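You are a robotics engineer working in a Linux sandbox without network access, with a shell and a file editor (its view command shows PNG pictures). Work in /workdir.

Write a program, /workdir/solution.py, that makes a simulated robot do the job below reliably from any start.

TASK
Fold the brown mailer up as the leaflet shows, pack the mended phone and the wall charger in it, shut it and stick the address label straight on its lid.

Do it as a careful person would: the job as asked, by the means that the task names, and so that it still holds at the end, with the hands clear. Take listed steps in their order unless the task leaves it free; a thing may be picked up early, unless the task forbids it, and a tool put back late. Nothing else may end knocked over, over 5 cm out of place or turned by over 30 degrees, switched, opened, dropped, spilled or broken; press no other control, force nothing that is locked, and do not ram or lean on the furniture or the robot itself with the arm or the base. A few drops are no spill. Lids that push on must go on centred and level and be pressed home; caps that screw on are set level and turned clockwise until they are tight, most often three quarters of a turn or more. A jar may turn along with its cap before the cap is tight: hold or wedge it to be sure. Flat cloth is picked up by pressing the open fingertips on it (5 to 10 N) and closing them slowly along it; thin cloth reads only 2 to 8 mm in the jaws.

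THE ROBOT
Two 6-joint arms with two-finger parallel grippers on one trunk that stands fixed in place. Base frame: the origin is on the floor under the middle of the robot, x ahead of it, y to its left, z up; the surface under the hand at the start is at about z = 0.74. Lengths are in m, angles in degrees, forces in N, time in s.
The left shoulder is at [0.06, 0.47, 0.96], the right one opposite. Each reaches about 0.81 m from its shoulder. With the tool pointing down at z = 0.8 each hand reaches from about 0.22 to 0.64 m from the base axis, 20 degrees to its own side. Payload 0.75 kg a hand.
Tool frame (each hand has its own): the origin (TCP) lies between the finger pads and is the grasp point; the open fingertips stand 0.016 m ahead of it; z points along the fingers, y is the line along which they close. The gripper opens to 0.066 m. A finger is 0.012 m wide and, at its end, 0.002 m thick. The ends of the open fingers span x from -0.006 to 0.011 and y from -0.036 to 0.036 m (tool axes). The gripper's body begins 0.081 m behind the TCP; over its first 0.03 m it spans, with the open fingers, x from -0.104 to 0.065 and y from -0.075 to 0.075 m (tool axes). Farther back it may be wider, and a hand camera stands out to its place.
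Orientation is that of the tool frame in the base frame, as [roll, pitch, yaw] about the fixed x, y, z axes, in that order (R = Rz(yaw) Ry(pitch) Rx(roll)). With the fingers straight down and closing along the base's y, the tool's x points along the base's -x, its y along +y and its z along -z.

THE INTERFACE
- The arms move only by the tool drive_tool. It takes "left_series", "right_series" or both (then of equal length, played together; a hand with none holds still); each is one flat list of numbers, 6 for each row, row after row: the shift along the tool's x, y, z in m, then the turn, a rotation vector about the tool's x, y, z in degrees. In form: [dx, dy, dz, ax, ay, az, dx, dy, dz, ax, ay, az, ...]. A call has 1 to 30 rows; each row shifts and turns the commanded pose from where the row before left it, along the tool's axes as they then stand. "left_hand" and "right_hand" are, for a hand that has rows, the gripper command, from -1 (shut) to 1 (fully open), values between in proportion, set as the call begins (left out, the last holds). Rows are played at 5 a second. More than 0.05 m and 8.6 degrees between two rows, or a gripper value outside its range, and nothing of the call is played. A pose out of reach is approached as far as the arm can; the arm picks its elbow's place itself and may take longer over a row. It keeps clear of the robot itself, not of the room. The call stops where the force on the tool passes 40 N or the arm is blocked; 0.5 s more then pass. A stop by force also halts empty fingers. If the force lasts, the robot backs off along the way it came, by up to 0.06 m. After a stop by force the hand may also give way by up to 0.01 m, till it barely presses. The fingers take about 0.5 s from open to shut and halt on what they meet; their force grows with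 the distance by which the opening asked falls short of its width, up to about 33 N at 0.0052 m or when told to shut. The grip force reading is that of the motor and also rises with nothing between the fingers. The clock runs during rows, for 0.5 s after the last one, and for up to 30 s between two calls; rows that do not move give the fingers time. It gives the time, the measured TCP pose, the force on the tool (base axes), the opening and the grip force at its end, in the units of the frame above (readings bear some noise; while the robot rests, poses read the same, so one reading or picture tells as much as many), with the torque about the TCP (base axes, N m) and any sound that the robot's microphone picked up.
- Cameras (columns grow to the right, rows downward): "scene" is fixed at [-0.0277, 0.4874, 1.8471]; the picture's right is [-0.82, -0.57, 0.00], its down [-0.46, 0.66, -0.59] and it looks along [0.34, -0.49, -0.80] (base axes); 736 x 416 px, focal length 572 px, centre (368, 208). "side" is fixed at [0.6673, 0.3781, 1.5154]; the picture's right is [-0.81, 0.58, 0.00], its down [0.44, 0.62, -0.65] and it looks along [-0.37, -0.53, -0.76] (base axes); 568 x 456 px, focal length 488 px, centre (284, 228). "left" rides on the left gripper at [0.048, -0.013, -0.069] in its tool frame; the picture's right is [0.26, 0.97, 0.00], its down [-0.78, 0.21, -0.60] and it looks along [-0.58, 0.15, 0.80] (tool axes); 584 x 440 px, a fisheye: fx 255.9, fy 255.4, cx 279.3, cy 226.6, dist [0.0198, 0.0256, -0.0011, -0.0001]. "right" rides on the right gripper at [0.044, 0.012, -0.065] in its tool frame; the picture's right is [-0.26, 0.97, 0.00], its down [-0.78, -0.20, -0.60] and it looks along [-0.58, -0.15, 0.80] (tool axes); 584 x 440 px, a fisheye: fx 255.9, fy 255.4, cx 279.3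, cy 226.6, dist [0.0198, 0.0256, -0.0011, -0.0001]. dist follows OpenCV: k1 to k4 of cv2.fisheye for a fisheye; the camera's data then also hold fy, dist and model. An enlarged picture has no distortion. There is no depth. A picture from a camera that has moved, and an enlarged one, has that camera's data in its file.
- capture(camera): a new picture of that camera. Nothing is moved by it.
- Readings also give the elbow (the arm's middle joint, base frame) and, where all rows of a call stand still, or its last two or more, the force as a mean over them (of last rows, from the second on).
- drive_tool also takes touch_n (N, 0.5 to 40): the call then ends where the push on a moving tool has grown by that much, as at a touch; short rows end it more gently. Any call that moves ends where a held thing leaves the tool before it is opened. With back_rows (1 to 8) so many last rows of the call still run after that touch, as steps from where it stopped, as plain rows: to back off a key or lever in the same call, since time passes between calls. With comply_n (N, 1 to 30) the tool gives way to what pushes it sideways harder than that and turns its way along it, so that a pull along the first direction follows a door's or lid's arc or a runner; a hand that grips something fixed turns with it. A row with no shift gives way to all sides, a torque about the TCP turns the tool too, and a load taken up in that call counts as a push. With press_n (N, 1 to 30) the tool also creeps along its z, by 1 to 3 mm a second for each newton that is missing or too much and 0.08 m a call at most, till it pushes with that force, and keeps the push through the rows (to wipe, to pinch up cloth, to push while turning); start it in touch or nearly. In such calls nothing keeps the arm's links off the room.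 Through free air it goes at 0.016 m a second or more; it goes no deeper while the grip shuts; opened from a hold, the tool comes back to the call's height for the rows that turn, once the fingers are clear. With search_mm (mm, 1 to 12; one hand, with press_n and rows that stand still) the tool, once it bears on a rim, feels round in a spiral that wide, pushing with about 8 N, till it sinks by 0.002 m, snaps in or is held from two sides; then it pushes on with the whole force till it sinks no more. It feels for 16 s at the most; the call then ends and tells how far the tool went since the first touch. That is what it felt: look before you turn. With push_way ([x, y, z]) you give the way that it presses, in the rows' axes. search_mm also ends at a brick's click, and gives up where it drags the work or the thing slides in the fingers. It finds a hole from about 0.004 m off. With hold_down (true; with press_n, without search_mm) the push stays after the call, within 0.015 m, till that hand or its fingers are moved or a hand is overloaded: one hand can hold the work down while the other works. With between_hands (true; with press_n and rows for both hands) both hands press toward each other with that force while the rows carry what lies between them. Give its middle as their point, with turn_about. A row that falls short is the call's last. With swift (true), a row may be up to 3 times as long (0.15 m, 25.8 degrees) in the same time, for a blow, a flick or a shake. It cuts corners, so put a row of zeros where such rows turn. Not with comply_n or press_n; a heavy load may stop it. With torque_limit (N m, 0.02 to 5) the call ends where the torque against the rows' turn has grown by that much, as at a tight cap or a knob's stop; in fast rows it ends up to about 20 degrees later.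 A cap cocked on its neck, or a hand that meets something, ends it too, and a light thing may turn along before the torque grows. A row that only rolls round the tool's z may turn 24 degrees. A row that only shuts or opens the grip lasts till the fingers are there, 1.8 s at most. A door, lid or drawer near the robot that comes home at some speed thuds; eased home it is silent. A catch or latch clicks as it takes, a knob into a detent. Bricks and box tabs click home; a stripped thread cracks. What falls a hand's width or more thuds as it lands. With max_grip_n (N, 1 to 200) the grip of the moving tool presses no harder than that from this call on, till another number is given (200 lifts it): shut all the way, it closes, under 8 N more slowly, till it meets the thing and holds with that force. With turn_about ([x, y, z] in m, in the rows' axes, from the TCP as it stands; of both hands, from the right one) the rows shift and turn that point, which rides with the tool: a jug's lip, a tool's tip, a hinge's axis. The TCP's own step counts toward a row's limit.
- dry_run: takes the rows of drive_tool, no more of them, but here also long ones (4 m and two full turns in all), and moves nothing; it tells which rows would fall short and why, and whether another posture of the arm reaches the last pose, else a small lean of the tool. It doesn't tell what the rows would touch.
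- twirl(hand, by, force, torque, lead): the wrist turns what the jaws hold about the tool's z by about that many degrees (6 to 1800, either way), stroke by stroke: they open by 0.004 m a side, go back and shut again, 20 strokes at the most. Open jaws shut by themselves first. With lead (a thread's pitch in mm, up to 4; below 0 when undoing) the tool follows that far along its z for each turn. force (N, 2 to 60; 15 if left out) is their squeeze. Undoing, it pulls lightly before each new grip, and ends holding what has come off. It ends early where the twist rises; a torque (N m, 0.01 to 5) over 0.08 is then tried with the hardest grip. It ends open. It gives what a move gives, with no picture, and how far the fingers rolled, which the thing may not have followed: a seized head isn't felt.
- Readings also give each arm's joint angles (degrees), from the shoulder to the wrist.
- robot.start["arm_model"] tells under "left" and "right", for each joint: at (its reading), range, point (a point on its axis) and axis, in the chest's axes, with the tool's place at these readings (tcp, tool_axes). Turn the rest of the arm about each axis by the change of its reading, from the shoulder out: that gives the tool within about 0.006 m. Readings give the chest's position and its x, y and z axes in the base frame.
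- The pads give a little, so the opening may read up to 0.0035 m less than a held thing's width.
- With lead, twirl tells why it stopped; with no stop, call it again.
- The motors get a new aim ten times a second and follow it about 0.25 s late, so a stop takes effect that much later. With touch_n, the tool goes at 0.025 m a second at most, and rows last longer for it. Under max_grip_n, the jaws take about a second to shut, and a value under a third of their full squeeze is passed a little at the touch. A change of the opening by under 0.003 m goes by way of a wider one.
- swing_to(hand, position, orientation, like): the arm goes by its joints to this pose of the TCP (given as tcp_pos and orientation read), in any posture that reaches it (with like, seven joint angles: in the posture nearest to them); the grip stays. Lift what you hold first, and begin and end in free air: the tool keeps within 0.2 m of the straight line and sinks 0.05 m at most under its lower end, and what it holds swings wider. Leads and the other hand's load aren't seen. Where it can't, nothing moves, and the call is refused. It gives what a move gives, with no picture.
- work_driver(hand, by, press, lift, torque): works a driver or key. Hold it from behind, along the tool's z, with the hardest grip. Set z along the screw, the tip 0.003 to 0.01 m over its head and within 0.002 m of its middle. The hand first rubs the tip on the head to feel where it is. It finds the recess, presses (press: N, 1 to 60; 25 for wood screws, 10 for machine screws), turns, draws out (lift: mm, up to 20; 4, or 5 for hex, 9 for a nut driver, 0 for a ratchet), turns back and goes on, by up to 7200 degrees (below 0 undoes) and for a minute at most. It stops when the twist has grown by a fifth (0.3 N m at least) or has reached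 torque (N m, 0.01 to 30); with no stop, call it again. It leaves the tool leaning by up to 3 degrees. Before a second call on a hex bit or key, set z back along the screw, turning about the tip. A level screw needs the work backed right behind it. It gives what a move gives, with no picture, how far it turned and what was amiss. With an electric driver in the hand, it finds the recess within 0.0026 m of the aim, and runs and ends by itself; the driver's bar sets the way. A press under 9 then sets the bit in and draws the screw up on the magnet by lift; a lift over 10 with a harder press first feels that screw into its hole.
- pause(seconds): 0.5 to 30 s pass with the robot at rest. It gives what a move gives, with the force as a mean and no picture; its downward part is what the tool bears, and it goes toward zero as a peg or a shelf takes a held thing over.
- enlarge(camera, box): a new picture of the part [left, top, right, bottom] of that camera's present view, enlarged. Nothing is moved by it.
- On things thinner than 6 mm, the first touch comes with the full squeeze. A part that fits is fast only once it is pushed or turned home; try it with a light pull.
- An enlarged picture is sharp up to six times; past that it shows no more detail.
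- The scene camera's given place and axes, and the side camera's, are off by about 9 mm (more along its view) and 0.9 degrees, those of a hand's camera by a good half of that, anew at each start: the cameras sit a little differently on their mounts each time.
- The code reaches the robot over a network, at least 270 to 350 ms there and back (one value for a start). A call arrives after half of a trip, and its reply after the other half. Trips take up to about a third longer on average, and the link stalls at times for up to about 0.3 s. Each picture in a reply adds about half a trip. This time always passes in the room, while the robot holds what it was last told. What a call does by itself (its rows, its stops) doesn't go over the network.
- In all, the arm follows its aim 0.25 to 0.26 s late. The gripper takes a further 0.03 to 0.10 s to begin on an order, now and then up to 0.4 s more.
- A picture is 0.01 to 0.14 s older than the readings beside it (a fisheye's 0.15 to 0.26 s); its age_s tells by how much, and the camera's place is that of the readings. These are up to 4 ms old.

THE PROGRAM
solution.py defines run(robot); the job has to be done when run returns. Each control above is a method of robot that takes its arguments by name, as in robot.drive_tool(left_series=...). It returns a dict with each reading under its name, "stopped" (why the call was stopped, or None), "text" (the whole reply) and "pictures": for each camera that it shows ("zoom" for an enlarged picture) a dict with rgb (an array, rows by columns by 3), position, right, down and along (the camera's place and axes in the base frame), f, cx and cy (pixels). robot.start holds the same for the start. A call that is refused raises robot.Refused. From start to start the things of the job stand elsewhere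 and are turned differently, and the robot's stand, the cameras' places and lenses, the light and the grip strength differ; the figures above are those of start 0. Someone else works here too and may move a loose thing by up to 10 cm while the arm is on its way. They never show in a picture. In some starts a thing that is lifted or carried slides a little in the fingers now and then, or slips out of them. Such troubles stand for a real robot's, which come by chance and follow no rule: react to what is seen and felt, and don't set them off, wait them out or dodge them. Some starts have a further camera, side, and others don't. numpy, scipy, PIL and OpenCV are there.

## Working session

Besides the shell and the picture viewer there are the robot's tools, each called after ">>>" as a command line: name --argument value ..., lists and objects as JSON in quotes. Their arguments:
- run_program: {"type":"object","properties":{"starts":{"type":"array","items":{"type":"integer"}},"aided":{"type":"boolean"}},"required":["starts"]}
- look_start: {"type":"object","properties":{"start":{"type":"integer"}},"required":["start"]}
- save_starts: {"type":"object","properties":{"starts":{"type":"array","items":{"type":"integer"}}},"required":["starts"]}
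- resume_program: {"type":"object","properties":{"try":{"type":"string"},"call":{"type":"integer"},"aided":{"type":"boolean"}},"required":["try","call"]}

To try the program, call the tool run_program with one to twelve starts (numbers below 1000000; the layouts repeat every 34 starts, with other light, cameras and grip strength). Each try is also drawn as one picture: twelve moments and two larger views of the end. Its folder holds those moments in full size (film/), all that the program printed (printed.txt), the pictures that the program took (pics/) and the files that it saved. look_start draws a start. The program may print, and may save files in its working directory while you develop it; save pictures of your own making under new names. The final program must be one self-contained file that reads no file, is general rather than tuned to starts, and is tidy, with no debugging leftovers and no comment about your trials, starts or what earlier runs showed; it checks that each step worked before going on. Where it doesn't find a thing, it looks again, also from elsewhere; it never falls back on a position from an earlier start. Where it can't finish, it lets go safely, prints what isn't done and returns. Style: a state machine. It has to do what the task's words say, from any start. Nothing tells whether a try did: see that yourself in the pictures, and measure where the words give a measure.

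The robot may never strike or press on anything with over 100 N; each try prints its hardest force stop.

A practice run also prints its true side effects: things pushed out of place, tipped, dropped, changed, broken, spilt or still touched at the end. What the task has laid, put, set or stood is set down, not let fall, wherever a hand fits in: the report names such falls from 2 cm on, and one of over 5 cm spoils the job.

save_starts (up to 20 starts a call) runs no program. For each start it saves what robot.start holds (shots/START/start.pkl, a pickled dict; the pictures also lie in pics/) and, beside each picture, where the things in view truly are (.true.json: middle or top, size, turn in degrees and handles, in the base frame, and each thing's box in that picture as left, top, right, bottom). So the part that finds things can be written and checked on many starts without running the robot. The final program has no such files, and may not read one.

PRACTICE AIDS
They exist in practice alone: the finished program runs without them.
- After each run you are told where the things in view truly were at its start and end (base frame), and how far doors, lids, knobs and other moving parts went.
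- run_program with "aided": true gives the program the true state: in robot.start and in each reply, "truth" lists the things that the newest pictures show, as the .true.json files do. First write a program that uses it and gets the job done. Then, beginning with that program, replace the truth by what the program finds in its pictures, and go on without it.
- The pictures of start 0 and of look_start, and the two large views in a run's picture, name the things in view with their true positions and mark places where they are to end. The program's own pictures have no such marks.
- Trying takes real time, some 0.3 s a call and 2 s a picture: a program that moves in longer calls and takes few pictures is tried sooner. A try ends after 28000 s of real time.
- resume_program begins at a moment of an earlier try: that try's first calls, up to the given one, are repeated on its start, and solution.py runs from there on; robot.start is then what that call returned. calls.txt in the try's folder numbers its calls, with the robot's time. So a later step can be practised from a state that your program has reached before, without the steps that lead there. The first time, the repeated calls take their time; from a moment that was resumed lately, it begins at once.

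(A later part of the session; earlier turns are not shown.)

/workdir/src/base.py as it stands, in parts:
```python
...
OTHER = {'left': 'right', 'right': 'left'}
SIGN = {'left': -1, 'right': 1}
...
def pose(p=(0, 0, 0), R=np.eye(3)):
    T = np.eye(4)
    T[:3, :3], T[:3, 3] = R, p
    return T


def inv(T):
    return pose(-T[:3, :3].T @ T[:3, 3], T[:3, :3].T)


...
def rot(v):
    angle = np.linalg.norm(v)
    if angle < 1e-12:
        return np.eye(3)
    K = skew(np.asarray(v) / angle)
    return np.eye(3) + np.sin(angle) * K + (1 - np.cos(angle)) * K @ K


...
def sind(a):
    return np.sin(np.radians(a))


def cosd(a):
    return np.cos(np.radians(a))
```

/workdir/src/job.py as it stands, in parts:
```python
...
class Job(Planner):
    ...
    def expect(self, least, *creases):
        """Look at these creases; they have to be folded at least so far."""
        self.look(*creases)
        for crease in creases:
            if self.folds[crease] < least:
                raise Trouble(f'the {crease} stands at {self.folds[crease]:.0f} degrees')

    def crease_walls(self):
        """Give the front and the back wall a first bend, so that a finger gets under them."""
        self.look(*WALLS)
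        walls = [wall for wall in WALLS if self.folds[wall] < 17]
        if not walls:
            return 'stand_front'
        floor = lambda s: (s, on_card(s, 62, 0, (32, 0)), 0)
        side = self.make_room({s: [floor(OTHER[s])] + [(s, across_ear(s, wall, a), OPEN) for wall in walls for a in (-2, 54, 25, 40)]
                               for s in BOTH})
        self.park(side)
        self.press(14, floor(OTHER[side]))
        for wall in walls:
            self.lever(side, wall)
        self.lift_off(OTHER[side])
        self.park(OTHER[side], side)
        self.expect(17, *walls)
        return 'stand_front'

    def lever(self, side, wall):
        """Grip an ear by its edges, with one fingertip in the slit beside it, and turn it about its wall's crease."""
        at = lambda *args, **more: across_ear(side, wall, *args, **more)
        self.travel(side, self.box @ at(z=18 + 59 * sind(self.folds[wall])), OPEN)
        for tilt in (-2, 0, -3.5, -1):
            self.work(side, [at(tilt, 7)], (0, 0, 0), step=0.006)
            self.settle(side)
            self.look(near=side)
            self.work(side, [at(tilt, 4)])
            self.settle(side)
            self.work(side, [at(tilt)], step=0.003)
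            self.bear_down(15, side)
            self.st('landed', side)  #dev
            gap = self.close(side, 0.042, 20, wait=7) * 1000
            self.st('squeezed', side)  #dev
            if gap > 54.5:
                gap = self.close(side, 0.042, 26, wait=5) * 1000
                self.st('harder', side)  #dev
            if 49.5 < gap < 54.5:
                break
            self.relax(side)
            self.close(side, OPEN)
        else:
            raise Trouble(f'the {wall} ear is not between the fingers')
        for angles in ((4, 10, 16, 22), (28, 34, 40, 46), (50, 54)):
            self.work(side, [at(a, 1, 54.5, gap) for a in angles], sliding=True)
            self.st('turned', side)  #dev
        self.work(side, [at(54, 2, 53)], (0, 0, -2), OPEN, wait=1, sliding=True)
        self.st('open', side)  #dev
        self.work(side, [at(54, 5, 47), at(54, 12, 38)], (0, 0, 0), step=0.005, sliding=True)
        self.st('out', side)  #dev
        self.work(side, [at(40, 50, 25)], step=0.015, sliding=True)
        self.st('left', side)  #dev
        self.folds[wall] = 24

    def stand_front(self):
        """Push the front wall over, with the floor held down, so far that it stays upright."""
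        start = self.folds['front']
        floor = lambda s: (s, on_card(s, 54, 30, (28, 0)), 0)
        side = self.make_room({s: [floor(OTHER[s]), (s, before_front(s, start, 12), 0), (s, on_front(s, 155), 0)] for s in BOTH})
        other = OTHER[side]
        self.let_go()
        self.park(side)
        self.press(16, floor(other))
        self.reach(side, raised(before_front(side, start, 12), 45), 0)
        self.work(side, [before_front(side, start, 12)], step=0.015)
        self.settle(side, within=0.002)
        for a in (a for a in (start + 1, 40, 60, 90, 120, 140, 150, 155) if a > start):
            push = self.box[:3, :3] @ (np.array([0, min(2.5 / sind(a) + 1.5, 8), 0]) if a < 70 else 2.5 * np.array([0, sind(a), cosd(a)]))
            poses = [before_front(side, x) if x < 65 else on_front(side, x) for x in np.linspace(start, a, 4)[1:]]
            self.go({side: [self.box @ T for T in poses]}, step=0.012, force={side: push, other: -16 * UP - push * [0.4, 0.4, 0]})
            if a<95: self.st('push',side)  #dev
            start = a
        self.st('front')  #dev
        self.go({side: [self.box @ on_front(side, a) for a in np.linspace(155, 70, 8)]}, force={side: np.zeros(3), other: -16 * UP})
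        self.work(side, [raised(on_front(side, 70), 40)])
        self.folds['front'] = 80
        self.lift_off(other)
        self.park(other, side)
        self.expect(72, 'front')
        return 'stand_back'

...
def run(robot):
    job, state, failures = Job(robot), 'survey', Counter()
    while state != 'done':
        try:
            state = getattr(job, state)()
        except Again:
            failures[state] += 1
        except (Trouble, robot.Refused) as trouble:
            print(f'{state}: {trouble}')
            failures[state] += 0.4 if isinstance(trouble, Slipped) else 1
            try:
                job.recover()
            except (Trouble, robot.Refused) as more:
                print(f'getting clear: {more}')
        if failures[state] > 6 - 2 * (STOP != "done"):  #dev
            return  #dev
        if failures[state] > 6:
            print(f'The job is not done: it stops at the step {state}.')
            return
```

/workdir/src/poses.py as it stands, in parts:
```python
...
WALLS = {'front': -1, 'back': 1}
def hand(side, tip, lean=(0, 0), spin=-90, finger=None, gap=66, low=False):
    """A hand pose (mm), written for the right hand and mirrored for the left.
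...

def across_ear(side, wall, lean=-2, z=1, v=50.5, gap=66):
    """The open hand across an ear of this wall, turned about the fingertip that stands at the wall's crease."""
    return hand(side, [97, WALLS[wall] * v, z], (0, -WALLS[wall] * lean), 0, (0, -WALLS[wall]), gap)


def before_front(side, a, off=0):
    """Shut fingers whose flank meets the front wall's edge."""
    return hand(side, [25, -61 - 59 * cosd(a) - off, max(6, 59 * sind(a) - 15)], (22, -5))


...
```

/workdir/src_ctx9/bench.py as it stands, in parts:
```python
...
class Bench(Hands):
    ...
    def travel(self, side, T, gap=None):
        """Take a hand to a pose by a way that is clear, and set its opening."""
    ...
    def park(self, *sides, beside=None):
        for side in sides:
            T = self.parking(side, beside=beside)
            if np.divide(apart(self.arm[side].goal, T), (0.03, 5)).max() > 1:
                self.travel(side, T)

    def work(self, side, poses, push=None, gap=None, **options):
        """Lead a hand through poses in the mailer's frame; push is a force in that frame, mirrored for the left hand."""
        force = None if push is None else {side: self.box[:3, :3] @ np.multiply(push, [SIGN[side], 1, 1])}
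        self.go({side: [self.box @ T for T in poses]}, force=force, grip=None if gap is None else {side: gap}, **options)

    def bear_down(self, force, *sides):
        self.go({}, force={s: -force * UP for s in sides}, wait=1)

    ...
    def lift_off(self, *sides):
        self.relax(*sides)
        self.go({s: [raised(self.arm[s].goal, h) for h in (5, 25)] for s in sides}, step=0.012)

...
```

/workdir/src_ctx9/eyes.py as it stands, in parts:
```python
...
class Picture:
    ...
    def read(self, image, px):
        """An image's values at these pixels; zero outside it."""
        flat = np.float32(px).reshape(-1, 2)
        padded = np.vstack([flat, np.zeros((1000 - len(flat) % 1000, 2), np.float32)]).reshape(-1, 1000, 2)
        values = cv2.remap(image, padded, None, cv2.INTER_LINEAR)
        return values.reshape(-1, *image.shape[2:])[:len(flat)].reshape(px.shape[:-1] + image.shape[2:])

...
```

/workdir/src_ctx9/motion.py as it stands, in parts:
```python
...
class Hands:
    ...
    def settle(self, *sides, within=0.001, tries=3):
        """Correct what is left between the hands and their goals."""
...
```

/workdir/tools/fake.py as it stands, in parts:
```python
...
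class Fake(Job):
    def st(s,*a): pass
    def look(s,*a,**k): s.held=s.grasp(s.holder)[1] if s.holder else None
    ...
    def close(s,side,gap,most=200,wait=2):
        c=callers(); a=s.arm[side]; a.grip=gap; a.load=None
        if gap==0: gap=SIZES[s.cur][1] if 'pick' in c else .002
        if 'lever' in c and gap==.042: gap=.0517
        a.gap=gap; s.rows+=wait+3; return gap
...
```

>>> run_program --starts '[12,3,1,20]' --aided true

```text
start 12: the program ran to its end; ended at 419 s after 295 calls; force stops 1, the hardest at 43 N; side effects: rp mailer right front ear is still touched; rp mailer right side is still touched; picture: runs/077_start12/film.png
truly, at the start (base frame, m): brown mailer middle [0.332, -0.066, 0.741], turned -85.0 degrees; mended phone middle [0.288, -0.341, 0.748], turned -37.0 degrees; brown mailer inside top [0.336, -0.066, 0.743], turned -85.0 degrees; wall charger middle [0.555, -0.262, 0.749], turned -54.0 degrees; address label middle [0.515, 0.187, 0.815], turned -56.0 degrees; brown mailer left outer wall middle [0.321, 0.051, 0.741], turned to -0.0 degrees (shut 90.0, open 0.0); brown mailer left wall top middle [0.318, 0.084, 0.741], turned to -0.0 degrees (shut 90.0, open 0.0); brown mailer left back ear middle [0.401, 0.048, 0.741], turned to 0.0 degrees (shut 90.0, open 0.0); brown mailer left inner wall middle [0.315, 0.116, 0.741], turned to -0.0 degrees (shut 90.0, open 0.0); brown mailer left front ear middle [0.243, 0.034, 0.741], turned to -0.0 degrees (shut 90.0, open 0.0); brown mailer left lid wing middle [0.483, 0.046, 0.741], turned to 0.0 degrees (shut 90.0, open 0.0); brown mailer back wall middle [0.412, -0.059, 0.741], turned to -0.0 degrees (shut 90.0, open 0.0); brown mailer front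 wall middle [0.251, -0.073, 0.741], turned to 0.0 degrees (shut 90.0, open 0.0); brown mailer right inner wall middle [0.348, -0.248, 0.741], turned to -0.0 degrees (shut 90.0, open 0.0); brown mailer right wall top middle [0.345, -0.217, 0.741], turned to -0.0 degrees (shut 90.0, open 0.0); brown mailer right outer wall middle [0.342, -0.184, 0.741], turned to -0.0 degrees (shut 90.0, open 0.0)
truly, at the end (base frame, m): brown mailer middle [0.372, -0.452, 0.873], turned -150.0 degrees; mended phone middle [0.288, -0.341, 0.748], turned -37.0 degrees; brown mailer inside top [0.372, -0.455, 0.87], turned -150.0 degrees; wall charger middle [0.555, -0.262, 0.749], turned -54.0 degrees; address label middle [0.516, 0.189, 0.815], turned -54.0 degrees; brown mailer right front ear middle [0.305, -0.474, 0.986], turned to -16.9 degrees (shut 90.0, open 0.0); brown mailer right outer wall middle [0.278, -0.508, 0.918], turned to 1.5 degrees (shut 90.0, open 0.0); brown mailer front wall middle [0.394, -0.431, 0.945], turned to 26.9 degrees (shut 90.0, open 0.0); brown mailer right wall top middle [0.252, -0.524, 0.93], turned to 1.2 degrees (shut 90.0, open 0.0); brown mailer right inner wall middle [0.228, -0.54, 0.943], turned to 1.3 degrees (shut 90.0, open 0.0); brown mailer right back ear middle [0.271, -0.535, 0.842], turned to 0.4 degrees (shut 90.0, open 0.0); brown mailer back wall middle [0.357, -0.486, 0.8], turned to 0.8 degrees (shut 90.0, open 0.0); brown mailer left front ear middle [0.479, -0.381, 0.904], turned to 1.0 degrees (shut 90.0, open 0.0); brown mailer left outer wall middle [0.467, -0.398, 0.828], turned to 0.8 degrees (shut 90.0, open 0.0); brown mailer right lid wing middle [0.265, -0.566, 0.767], turned to 1.1 degrees (shut 90.0, open 0.0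); brown mailer left wall top middle [0.493, -0.383, 0.816], turned to 1.3 degrees (shut 90.0, open 0.0)
truly, parts that move: brown mailer left outer wall turns from 90 (shut) to 0 (open) degrees: -0 at the start, -0 to 13.9 on the way, 0.8 at the end; brown mailer left wall top turns from 90 (shut) to 0 (open) degrees: -0 at the start, -0 to 1.3 on the way, 1.3 at the end; brown mailer left back ear turns from 90 (shut) to 0 (open) degrees: 0 at the start, 0 to 12.4 on the way, 1.1 at the end; brown mailer left inner wall turns from 90 (shut) to 0 (open) degrees: -0 at the start, -0 to 1.1 on the way, 1 at the end; brown mailer left front ear turns from 90 (shut) to 0 (open) degrees: -0 at the start, -0 to 11.7 on the way, 1 at the end; brown mailer left lid wing turns from 90 (shut) to 0 (open) degrees: 0 at the start, 0 to 1.3 on the way, 1.3 at the end; brown mailer back wall turns from 90 (shut) to 0 (open) degrees: -0 at the start, -0.1 to 2.5 on the way, 0.8 at the end; brown mailer front wall turns from 90 (shut) to 0 (open) degrees: 0 at the start, 0 to 62.2 on the way, 26.9 at the end

start 3: the program ran to its end; ended at 445 s after 234 calls; force stops 4, the hardest at 54 N; side effects: bt white lead b was pushed out of place; bt yellow lead b was pushed out of place; picture: runs/077_start3/film.png
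truly, at the start (base frame, m): brown mailer middle [0.228, 0.034, 0.741], turned -93.0 degrees; mended phone middle [0.292, -0.219, 0.748], turned -177.0 degrees; brown mailer inside top [0.232, 0.034, 0.743], turned -93.0 degrees; wall charger middle [0.46, -0.187, 0.749], turned -36.0 degrees; address label middle [0.344, 0.391, 0.815], turned -109.0 degrees; brown mailer left back ear middle [0.313, 0.138, 0.741], turned to 0.0 degrees (shut 90.0, open 0.0); brown mailer left lid wing middle [0.394, 0.125, 0.741], turned to 0.0 degrees (shut 90.0, open 0.0); brown mailer back wall middle [0.309, 0.03, 0.741], turned to -0.0 degrees (shut 90.0, open 0.0); brown mailer left outer wall middle [0.234, 0.152, 0.741], turned to -0.0 degrees (shut 90.0, open 0.0); brown mailer left wall top middle [0.236, 0.185, 0.741], turned to -0.0 degrees (shut 90.0, open 0.0); brown mailer right back ear middle [0.303, -0.077, 0.741], turned to 0.0 degrees (shut 90.0, open 0.0); brown mailer lid middle [0.389, 0.027, 0.741], turned to -0.0 degrees (shut 90.0, open 0.0); brown mailer right lid wing middle [0.384, -0.072, 0.741], turned to 0.0 degrees (shut 90.0, open 0.0); brown mailer left inner wall middle [0.237, 0.217, 0.741], turned to -0.0 degrees (shut 90.0, open 0.0); brown mailer right outer wall middle [0.223, -0.084, 0.741], turned to -0.0 degrees (shut 90.0, open 0.0); brown mailer right wall top middle [0.221, -0.116, 0.741], turned to -0.0 degrees (shut 90.0, open 0.0)
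truly, at the end (base frame, m): brown mailer middle [0.329, 0.458, 0.812], turned 49.0 degrees; mended phone middle [0.596, -0.222, 0.748], turned 0.0 degrees; brown mailer inside top [0.326, 0.461, 0.812], turned 49.0 degrees; wall charger middle [0.46, -0.187, 0.749], turned -36.0 degrees; address label middle [0.296, 0.379, 0.742], turned -109.0 degrees; brown mailer front wall middle [0.375, 0.405, 0.849], turned to 22.2 degrees (shut 90.0, open 0.0); brown mailer left front ear middle [0.307, 0.327, 0.82], turned to -4.1 degrees (shut 90.0, open 0.0); brown mailer right front ear middle [0.443, 0.484, 0.875], turned to -1.0 degrees (shut 90.0, open 0.0); brown mailer left outer wall middle [0.256, 0.373, 0.778], turned to -10.5 degrees (shut 90.0, open 0.0); label feeder middle [0.388, 0.376, 0.777], turned -109.0 degrees; brown mailer left wall top middle [0.237, 0.349, 0.766], turned to 30.7 degrees (shut 90.0, open 0.0); brown mailer right outer wall middle [0.404, 0.544, 0.841], turned to 0.4 degrees (shut 90.0, open 0.0); brown mailer back wall middle [0.276, 0.514, 0.785], turned to 4.3 degrees (shut 90.0, open 0.0); brown mailer left inner wall middle [0.213, 0.329, 0.771], turned to 5.9 degrees (shut 90.0, open 0.0); brown mailer left back ear middle [0.208, 0.435, 0.76], turned to 1.3 degrees (shut 90.0, open 0.0); brown mailer right wall top middle [0.425, 0.568, 0.849], turned to 0.2 degrees (shut 90.0, open 0.0)
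truly, parts that move: brown mailer left back ear turns from 90 (shut) to 0 (open) degrees: 0 at the start, -0.1 to 9.4 on the way, 1.3 at the end; brown mailer left lid wing turns from 90 (shut) to 0 (open) degrees: 0 at the start, -1.7 to 13.1 on the way, 12.2 at the end; brown mailer back wall turns from 90 (shut) to 0 (open) degrees: -0 at the start, -12.1 to 49.4 on the way, 4.3 at the end; brown mailer left outer wall turns from 90 (shut) to 0 (open) degrees: -0 at the start, -45.8 to 10 on the way, -10.5 at the end; brown mailer left wall top turns from 90 (shut) to 0 (open) degrees: -0 at the start, -0.3 to 59.7 on the way, 30.7 at the end; brown mailer right back ear turns from 90 (shut) to 0 (open) degrees: 0 at the start, 0 to 0.9 on the way, 0.9 at the end; brown mailer lid turns from 90 (shut) to 0 (open) degrees: -0 at the start, -0 to 16.4 on the way, 5.9 at the end; brown mailer right lid wing turns from 90 (shut) to 0 (open) degrees: 0 at the start, 0 to 0.1 on the way, 0.1 at the end

start 1: the program ran to its end; ended at 259 s after 184 calls; force stops 1, the hardest at 47 N; side effects: rp mailer right front ear is still touched; rp mailer right side is still touched; rp mailer does not stay where it was left; picture: runs/077_start1/film.png
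truly, at the start (base frame, m): brown mailer middle [0.284, -0.06, 0.741], turned -121.0 degrees; mended phone middle [0.5, -0.343, 0.748], turned -34.0 degrees; brown mailer inside top [0.287, -0.062, 0.743], turned -121.0 degrees; wall charger middle [0.548, -0.237, 0.749], turned 43.0 degrees; address label middle [0.437, 0.163, 0.815], turned -104.0 degrees; brown mailer left outer wall middle [0.344, 0.042, 0.741], turned to 0.0 degrees (shut 90.0, open 0.0); brown mailer left wall top middle [0.361, 0.07, 0.741], turned to -0.0 degrees (shut 90.0, open 0.0); brown mailer left back ear middle [0.407, -0.008, 0.741], turned to 0.0 degrees (shut 90.0, open 0.0); brown mailer left inner wall middle [0.378, 0.097, 0.741], turned to -0.0 degrees (shut 90.0, open 0.0); brown mailer left front ear middle [0.271, 0.073, 0.741], turned to -0.0 degrees (shut 90.0, open 0.0); label feeder middle [0.482, 0.152, 0.777], turned -104.0 degrees; brown mailer back wall middle [0.353, -0.101, 0.741], turned to 0.0 degrees (shut 90.0, open 0.0); brown mailer front wall middle [0.215, -0.018, 0.741], turned to -0.0 degrees (shut 90.0, open 0.0); brown mailer left lid wing middle [0.472, -0.058, 0.741], turned to 0.0 degrees (shut 90.0, open 0.0); brown mailer lid middle [0.422, -0.142, 0.741], turned to -0.0 degrees (shut 90.0, open 0.0); brown mailer right lid wing middle [0.371, -0.227, 0.741], turned to 0.0 degrees (shut 90.0, open 0.0)
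truly, at the end (base frame, m): brown mailer middle [0.385, -0.489, 0.896], turned -165.0 degrees; mended phone middle [0.5, -0.343, 0.748], turned -34.0 degrees; brown mailer inside top [0.386, -0.492, 0.895], turned -165.0 degrees; wall charger middle [0.549, -0.255, 0.749], turned 29.0 degrees; address label middle [0.437, 0.163, 0.815], turned -104.0 degrees; brown mailer right front ear middle [0.283, -0.463, 0.979], turned to -12.9 degrees (shut 90.0, open 0.0); brown mailer right outer wall middle [0.272, -0.515, 0.918], turned to -10.4 degrees (shut 90.0, open 0.0); brown mailer front wall middle [0.386, -0.44, 0.959], turned to 20.1 degrees (shut 90.0, open 0.0); brown mailer right wall top middle [0.24, -0.52, 0.921], turned to 1.2 degrees (shut 90.0, open 0.0); brown mailer right inner wall middle [0.209, -0.525, 0.924], turned to 1.2 degrees (shut 90.0, open 0.0); brown mailer right back ear middle [0.286, -0.572, 0.863], turned to 0.2 degrees (shut 90.0, open 0.0); brown mailer back wall middle [0.388, -0.546, 0.839], turned to 0.4 degrees (shut 90.0, open 0.0); brown mailer left front ear middle [0.487, -0.413, 0.936], turned to 0.1 degrees (shut 90.0, open 0.0); brown mailer left outer wall middle [0.497, -0.459, 0.872], turned to 0.6 degrees (shut 90.0, open 0.0); label feeder middle [0.482, 0.153, 0.777], turned -104.0 degrees; brown mailer right lid wing middle [0.298, -0.627, 0.804], turned to 0.2 degrees (shut 90.0, open 0.0)
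truly, parts that move: brown mailer left outer wall turns from 90 (shut) to 0 (open) degrees: 0 at the start, 0 to 1.2 on the way, 0.6 at the end; brown mailer left wall top turns from 90 (shut) to 0 (open) degrees: -0 at the start, -0 to 1 on the way, 1 at the end; brown mailer left back ear turns from 90 (shut) to 0 (open) degrees: 0 at the start, 0 to 1.1 on the way, 1.1 at the end; brown mailer left inner wall turns from 90 (shut) to 0 (open) degrees: -0 at the start, -0 to -0 on the way, 0 at the end; brown mailer left front ear turns from 90 (shut) to 0 (open) degrees: -0 at the start, -0 to 0.1 on the way, 0.1 at the end; brown mailer back wall turns from 90 (shut) to 0 (open) degrees: 0 at the start, 0 to 0.4 on the way, 0.4 at the end; brown mailer front wall turns from 90 (shut) to 0 (open) degrees: -0 at the start, -0 to 51.2 on the way, 20.1 at the end; brown mailer left lid wing turns from 90 (shut) to 0 (open) degrees: 0 at the start, 0 to 0.1 on the way, 0.1 at the end

start 20: the program ran to its end; ended at 238 s after 165 calls; force stops 1, the hardest at 44 N; side effects: rp mailer right front ear is still touched; rp mailer right side is still touched; picture: runs/077_start20/film.png
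truly, at the start (base frame, m): brown mailer middle [0.328, -0.099, 0.741], turned -87.0 degrees; mended phone middle [0.372, -0.411, 0.748], turned -74.0 degrees; brown mailer inside top [0.332, -0.098, 0.743], turned -87.0 degrees; wall charger middle [0.603, -0.334, 0.749], turned -174.0 degrees; address label middle [0.509, 0.166, 0.815], turned -91.0 degrees; brown mailer right inner wall middle [0.337, -0.281, 0.741], turned to -0.0 degrees (shut 90.0, open 0.0); brown mailer right wall top middle [0.335, -0.249, 0.741], turned to -0.0 degrees (shut 90.0, open 0.0); brown mailer right outer wall middle [0.334, -0.216, 0.741], turned to -0.0 degrees (shut 90.0, open 0.0); brown mailer right back ear middle [0.413, -0.202, 0.741], turned to 0.0 degrees (shut 90.0, open 0.0); brown mailer right front ear middle [0.254, -0.209, 0.741], turned to -0.0 degrees (shut 90.0, open 0.0); brown mailer left outer wall middle [0.323, 0.019, 0.741], turned to -0.0 degrees (shut 90.0, open 0.0); brown mailer right lid wing middle [0.493, -0.19, 0.741], turned to 0.0 degrees (shut 90.0, open 0.0); brown mailer left wall top middle [0.322, 0.052, 0.741], turned to -0.0 degrees (shut 90.0, open 0.0); brown mailer left front ear middle [0.244, 0.005, 0.741], turned to -0.0 degrees (shut 90.0, open 0.0); brown mailer left inner wall middle [0.32, 0.084, 0.741], turned to -0.0 degrees (shut 90.0, open 0.0); brown mailer left back ear middle [0.403, 0.012, 0.741], turned to 0.0 degrees (shut 90.0, open 0.0)
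truly, at the end (base frame, m): brown mailer middle [0.368, -0.456, 0.872], turned -155.0 degrees; mended phone middle [0.372, -0.411, 0.748], turned -74.0 degrees; brown mailer inside top [0.368, -0.459, 0.869], turned -155.0 degrees; wall charger middle [0.601, -0.336, 0.749], turned -174.0 degrees; address label middle [0.509, 0.166, 0.815], turned -91.0 degrees; brown mailer right front ear middle [0.294, -0.46, 0.983], turned to -13.3 degrees (shut 90.0, open 0.0); brown mailer right outer wall middle [0.27, -0.502, 0.918], turned to 2.1 degrees (shut 90.0, open 0.0); brown mailer front wall middle [0.386, -0.424, 0.943], turned to 20.1 degrees (shut 90.0, open 0.0); brown mailer right wall top middle [0.243, -0.516, 0.931], turned to 1.2 degrees (shut 90.0, open 0.0); brown mailer right inner wall middle [0.218, -0.53, 0.944], turned to 1.2 degrees (shut 90.0, open 0.0); brown mailer right back ear middle [0.266, -0.538, 0.846], turned to 0.1 degrees (shut 90.0, open 0.0); brown mailer back wall middle [0.356, -0.497, 0.803], turned to 0.8 degrees (shut 90.0, open 0.0); brown mailer left front ear middle [0.476, -0.383, 0.9], turned to 0.0 degrees (shut 90.0, open 0.0); brown mailer left outer wall middle [0.467, -0.411, 0.827], turned to 0.1 degrees (shut 90.0, open 0.0); brown mailer right lid wing middle [0.261, -0.577, 0.775], turned to 0.0 degrees (shut 90.0, open 0.0); black plug middle [0.311, 0.272, 0.746], turned 180.0 degrees
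truly, parts that move: brown mailer right inner wall turns from 90 (shut) to 0 (open) degrees: -0 at the start, -0 to 1.6 on the way, 1.2 at the end; brown mailer right wall top turns from 90 (shut) to 0 (open) degrees: -0 at the start, -0 to 2.7 on the way, 1.2 at the end; brown mailer right outer wall turns from 90 (shut) to 0 (open) degrees: -0 at the start, -8.6 to 2.1 on the way, 2.1 at the end; brown mailer right back ear turns from 90 (shut) to 0 (open) degrees: 0 at the start, 0 to 0.1 on the way, 0.1 at the end; brown mailer right front ear turns from 90 (shut) to 0 (open) degrees: -0 at the start, -14.8 to -0 on the way, -13.3 at the end; brown mailer left outer wall turns from 90 (shut) to 0 (open) degrees: -0 at the start, -0 to 1.1 on the way, 0.1 at the end; brown mailer right lid wing turns from 90 (shut) to 0 (open) degrees: 0 at the start, 0 to 0 on the way, 0 at the end; brown mailer left wall top turns from 90 (shut) to 0 (open) degrees: -0 at the start, -0 to 0.3 on the way, 0.2 at the end
```

```bash
cd /workdir; for k in 12 3 1 20; do cut -c1-170 runs/077_start$k/out.txt | head -32; done
```

```text
== #0 t0 survey
cal 11 ['scene', 'side'] [0.3 0.8 0.2]
== #62 t99 clear_table
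== #62 t99 crease_walls
room right [350. -60. -85.] 16
  #82 look box(1,-3,1) 
 #108 landed r 95,-81,0 e(-2,2,0) g66.0/0 
 #109 squeezed r 95,-79,0 e(-2,4,1) g57.2/17 
 #110 harder r 95,-80,0 e(-2,3,1) g51.5/26 
  #111 STOP stopped in row 4 (right hand): the held thing left the tool; the commanded pose is now the
 #113 turned r 93,-76,9 e(-4,3,-2) g41.0/0 
 #114 turned r 98,-72,20 e(1,0,0) g41.8/0 
 #115 turned r 96,-70,22 e(-1,-0,0) g41.8/0 
 #116 open r 96,-72,29 e(-1,0,1) g65.8/0 box(-0,2,0) 
 #117 out r 97,-58,39 e(0,-0,0) g65.7/0 box(-0,2,0) 
 #118 left r 96,-50,73 e(-1,0,2) g65.7/0 box(-0,2,0) 
  #124 look box(-0,2,0) 
 #130 landed r 98,84,0 e(1,0,1) g65.6/0 
 #131 squeezed r 98,83,0 e(1,-0,1) g56.3/18 box(0,2,1) 
 #132 harder r 98,85,1 e(1,1,1) g48.0/20 
 #145 landed r 97,85,2 e(-0,1,1) g65.9/0 
 #146 squeezed r 97,85,2 e(-0,1,1) g43.7/8 
 #158 landed r 96,86,3 e(-1,3,4) g65.0/0 
 #159 squeezed r 97,92,2 e(-0,8,3) g42.6/2 box(-2,-3,-0) 
  #167 look box(-2,-3,-0) 
 #173 landed r 97,83,2 e(-0,-0,2) g65.5/0 
 #174 squeezed r 97,82,1 e(0,-1,1) g47.4/16 
  !! [('crease_walls', 1520), ('lever', 1549)] 
crease_walls: the back ear is not between the fingers
== #184 t275 crease_walls
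room right None 16
 #206 landed r 97,-84,0 e(0,-1,1) g65.8/0 
== #0 t0 survey
cal 11 ['scene', 'side'] [ 3.1  0.5 -0. ]
== #58 t103 clear_table
== #58 t103 crease_walls
aside phone [   0.6   -0.2 -180. ] 0.05097261474429348 0.01192726468762345
== #83 t168 crease_walls
room left [ 337.5   20.  -100. ] 6
  #103 look box(-2,-3,-1) 
  #111 look box(-0,2,-1) 
 #137 landed l -97,-83,0 e(-0,0,1) g65.3/0 
 #138 squeezed l -97,-81,1 e(-0,3,1) g53.2/18 
 #139 turned l -97,-80,9 e(0,-1,-2) g51.6/18 front=20
 #140 turned l -97,-74,19 e(0,-1,-1) g51.5/18 Lfear=-4 front=42
 #141 turned l -97,-71,22 e(0,-1,-1) g51.5/18 front=49
  #142 STOP stopped in row 2 (left hand): the force on the tool passed its limit at 42 N (the readings
  !! [('crease_walls', 1520), ('lever', 1553), ('work', 1030)] front=41
crease_walls: stopped in row 2 (left hand): the force on the tool passed its limit at 42 N (the readings are from after the stop); the commanded pose is now the measured 
  !! [('recover', 1909), ('back_off', 1048), ('go', 320)] box(1,1,0,t1) Louter=-4 Ltop=2
getting clear: the left hand cannot reach [0.3 0.1 0.8]
== #144 t244 crease_walls
  #147 look box(1,1,0,t1) Lfear=-2
room right [325.  -0. -90.] 16
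  #154 look box(-190,115,88,t25) Lbear=4 Ltop=8 Linner=7 Router=6
  !! [('crease_walls', 1515), ('make_room', 1259), ('move', 1327)] box(0,0,-0,t25) 
crease_walls: the mailer has been moved
  #163 look box(-109,116,-27,t79) Lbear=-0 back=49 Louter=-11 Ltop=-0 lid=16 Linner=0 Router=0 Lfear=-10 front=24
== #163 t269 crease_walls
  #167 look box(0,0,-1,t79) 
== #167 t269 stand_front
room left [ 412.5  120.  -115. ] 16
route 92 -10
  #168 STOP stopped in row 21 (left hand): the force on the tool passed its limit at 43 N (the reading
== #0 t0 survey
cal 11 ['scene', 'side'] [6.3 3.4 0.1]
== #56 t98 clear_table
== #56 t98 crease_walls
room right [ 337.5 -120.   -75. ] 14
  !! [('crease_walls', 1515), ('make_room', 1259), ('move', 1329)] box(-15,8,-14) 
crease_walls: something is in the way of the left hand
  #85 look box(-15,8,-14) 
== #85 t153 crease_walls
room right [ 337.5 -100.   -75. ] 16
  #107 look box(1,4,-3) 
  #114 look box(0,3,-2) 
 #139 landed r 97,-84,1 e(0,-0,1) g65.9/0 
 #140 squeezed r 97,-82,0 e(-0,1,0) g52.2/18 
 #141 turned r 96,-81,10 e(-1,-2,-1) g51.5/18 front=21
 #142 turned r 97,-75,20 e(-0,-2,0) g51.5/20 front=44 Rfear=-4
 #143 turned r 97,-72,23 e(-0,-2,0) g51.5/20 front=51
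  #144 STOP stopped in row 2 (right hand): the force on the tool passed its limit at 47 N (the reading
  !! [('crease_walls', 1520), ('lever', 1553), ('work', 1030)] box(0,-0,-0,t1) front=43 Rtop=2 Router=-4
crease_walls: stopped in row 2 (right hand): the force on the tool passed its limit at 47 N (the readings are from after the stop); the commanded pose is now the measured
  !! [('recover', 1909), ('back_off', 1048), ('go', 320)] box(0,0,-0,t1) Rfear=-2
getting clear: the right hand cannot reach [ 0.4 -0.2  0.8]
== #147 t223 crease_walls
  #151 look box(0,1,-1,t1) front=40
room right None 14
  #157 look box(277,-8,-92,t44) front=20 Router=-10 Rfear=-11
  !! [('crease_walls', 1518), ('press', 1295), ('reach', 1290)] box(0,0,-0,t44) 
crease_walls: the mailer has been moved
  #165 look box(20,113,1,t46) 
== #165 t242 crease_walls
  #169 look box(-0,0,0,t47) 
room right [ 325. -100.  -90.] 16
== #0 t0 survey
cal 11 ['scene', 'side'] [ 1.1 -0.3  0.3]
== #66 t106 clear_table
== #66 t106 crease_walls
room right [ 387.5 -100.   -90. ] 16
  #86 look box(1,-2,0) 
 #112 landed r 97,-84,1 e(-0,-0,1) g65.8/0 
 #113 squeezed r 96,-82,-0 e(-1,2,0) g51.9/18 
 #114 turned r 97,-80,9 e(0,-1,-2) g51.6/20 front=20
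 #115 turned r 97,-73,18 e(0,-0,-1) g51.6/19 Rfear=-4 front=42
 #116 turned r 97,-70,21 e(-0,-0,-1) g51.6/19 front=49
  #117 STOP stopped in row 2 (right hand): the force on the tool passed its limit at 44 N (the reading
  !! [('crease_walls', 1520), ('lever', 1553), ('work', 1030)] box(-0,0,0,t1) Router=-3 front=42
crease_walls: stopped in row 2 (right hand): the force on the tool passed its limit at 44 N (the readings are from after the stop); the commanded pose is now the measured
  #126 look box(279,10,-79,t33) Rfear=-10 front=22
== #126 t203 crease_walls
  #130 look box(0,0,-0,t33) 
room right [312.5 -80.  -90. ] 6
  !! [('crease_walls', 1515), ('make_room', 1259), ('move', 1327)] box(38,72,8,t69) Router=1 Rfear=-15 front=20
crease_walls: the left hand cannot reach [ 0.5 -0.4  0.8]
  #136 look box(39,72,7,t70) 
== #136 t211 crease_walls
  #140 look box(0,0,-0,t70) 
room right [ 375. -120.  -90.] 16
  !! [('crease_walls', 1515), ('make_room', 1259), ('move', 1327)] box(0,0,-0,t70) 
crease_walls: the left hand cannot reach [ 0.5 -0.4  0.8]
  #146 look box(-0,-1,0,t69) 
== #146 t220 crease_walls
  #150 look box(-0,-0,-0,t69) 
room right [ 375. -120.  -90.] 16
  !! [('crease_walls', 1515), ('make_room', 1259), ('move', 1327)] box(0,-0,-0,t69) 
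crease_walls: the left hand cannot reach [ 0.5 -0.4  0.8]
```

View /workdir/runs/077_start20/film.png

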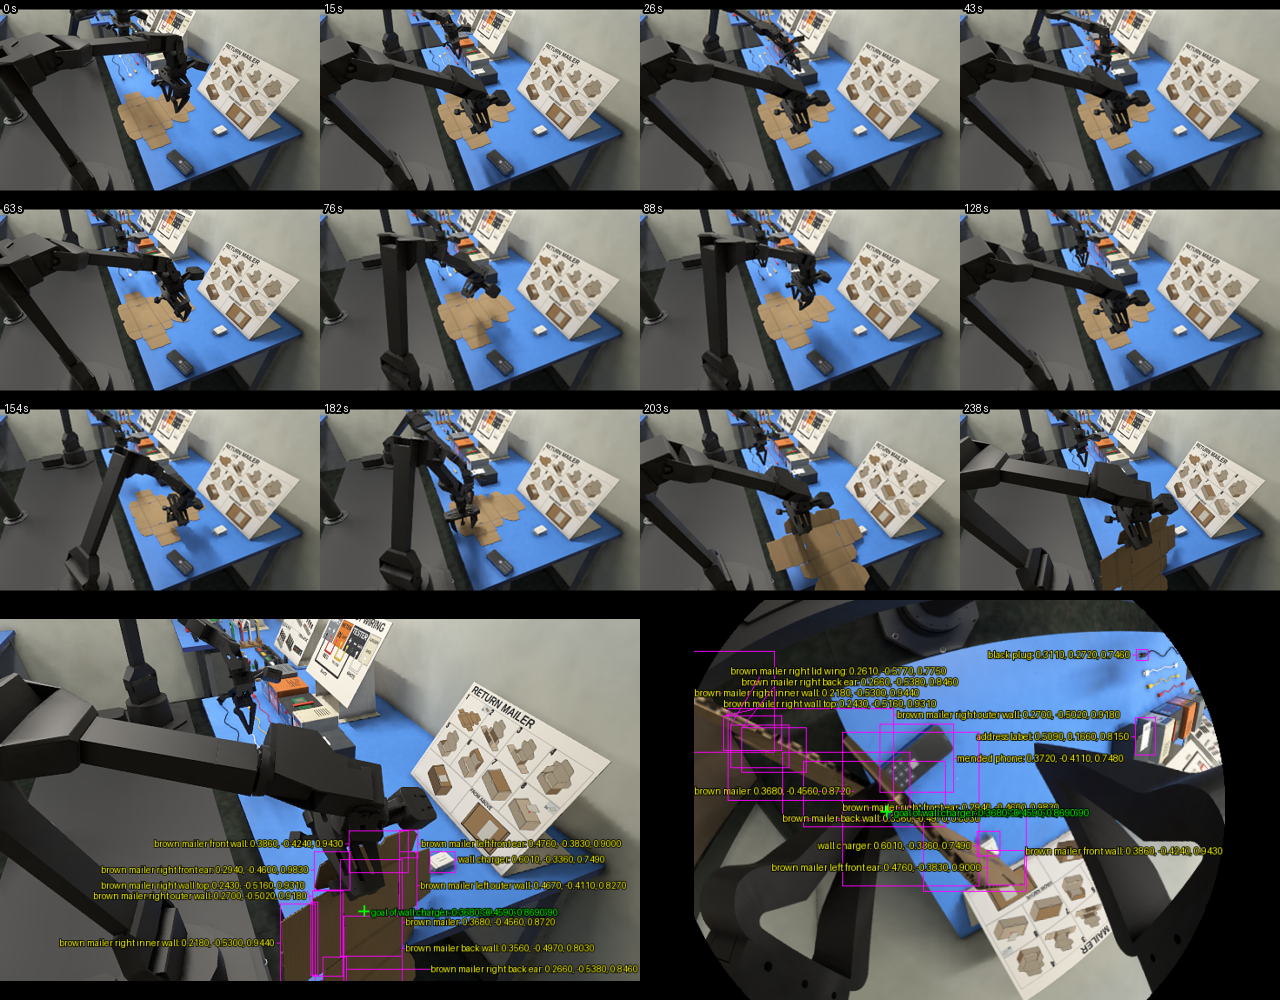

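```bash
cd /workdir; export OMP_NUM_THREADS=1; python3 - <<'P'
p='src/job.py'; s=open(p).read()
a=s.index("        for wall in walls:\n            self.lever(side, wall)"); b=s.index("    def stand_front(self")
s=s[:a]+'''        for wall in walls:
            for tilt in (-2, -1, -3, -2):
                if self.folds[wall] < 17:
                    self.lever(side, wall, tilt)
        self.lift_off(OTHER[side])
        self.park(OTHER[side], side)
        self.expect(17, *walls)
        return 'stand_front'

    def lever(self, side, wall, tilt):
        """Grip an ear by its edges, with one fingertip in the slit beside it, and turn it about its wall's crease."""
        arm, at = self.arm[side], lambda *args, **more: across_ear(side, wall, *args, **more)
        self.travel(side, self.box @ at(tilt, 18 + 59 * sind(self.folds[wall])), 0.062)
        self.work(side, [at(tilt, 9)], step=0.006)
        self.settle(side)
        self.look(near=side)
        self.work(side, [at(tilt, 4)])
        self.settle(side)
        self.work(side, [at(tilt)], step=0.003)
        self.bear_down(15, side)
        self.st('landed', side)  #dev
        gap = self.close(side, 0.042, 20, wait=7) * 1000
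        self.st('squeezed', side)  #dev
        if gap > 54.5:
            gap = self.close(side, 0.042, 26, wait=5) * 1000
            self.st('harder', side)  #dev
        v, a = 53.5, tilt
        for angles in ((4, 10), (16, 22, 28), (34, 40, 46, 52, 56), (48, 40, 32, 26)):
            if not 0.0495 < arm.gap < 0.0545:
                break
            self.work(side, [at(x, 1, v, gap) for x in angles], (0, 0, -15 if angles[0] < 48 else -3), sliding=True)
            a = angles[-1]
            self.st('turned', side)  #dev
        v = (inv(self.box) @ arm.T)[1, 3] * WALLS[wall] * 1000 - arm.gap * 500 * cosd(a)
        self.work(side, [at(a, 1.5, v, 58)], (0, 0, 0), 0.058, wait=1, sliding=True)
        self.st('open', side)  #dev
        for z, rock in ((4, 22), (7, 0)):
            self.work(side, [at(a, z, v, 58, rock)], (0, 0, 2), sliding=True)
            self.st('rock', side)  #dev
        self.work(side, [at(a, 25, v - 10, 58)], (0, 0, 0), step=0.008, sliding=True)
        self.st('out', side)  #dev
        self.folds[wall] = 24 * (a > 20)
        self.look(wall)

'''+s[b:]
open(p,'w').write(s)
p='src/poses.py'; s=open(p).read()
a=s.index('def across_ear'); b=s.index('def before_front')
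s=s[:a]+'''def across_ear(side, wall, lean=-2, z=1, v=50.5, gap=62, rock=0):
    """The open hand across an ear of this wall, turned about the fingertip that stands at the wall's crease."""
    turned = pose([SIGN[side] * 0.099, WALLS[wall] * v / 1000, z / 1000], rot([WALLS[wall] * np.radians(lean), 0, 0]))
    return turned @ hand(side, [0, 0, 0], (rock, 0), 0, (0, -WALLS[wall]), gap)


'''+s[b:]
open(p,'w').write(s)
P
sed -i 's/for a in (-2, 54, 25, 40)\]/for a in (-2, 56, 25, 40)]/' src/job.py; sed -i 's/if failures\[state\] > 6 - 2 \* (STOP != "done")/if failures[state] > 6 - 4.5 * (STOP != "done")/' src/job.py
sh mk.sh truth fold_wings; END=fold_ears HM=.008 python3 tools/fake.py 0 3 1 20 12
```

```text
0 179s cpu6 ['right-90/16'] {'crease_walls/lever:r:ease': -3}
3 232s cpu12 ['left-110/6', 'aside charger'] {}
1 178s cpu5 ['right-75/11'] {}
20 176s cpu5 ['right-90/16'] {'crease_walls/lever:r:ease': -2}
12 177s cpu6 ['right-85/16'] {}
```

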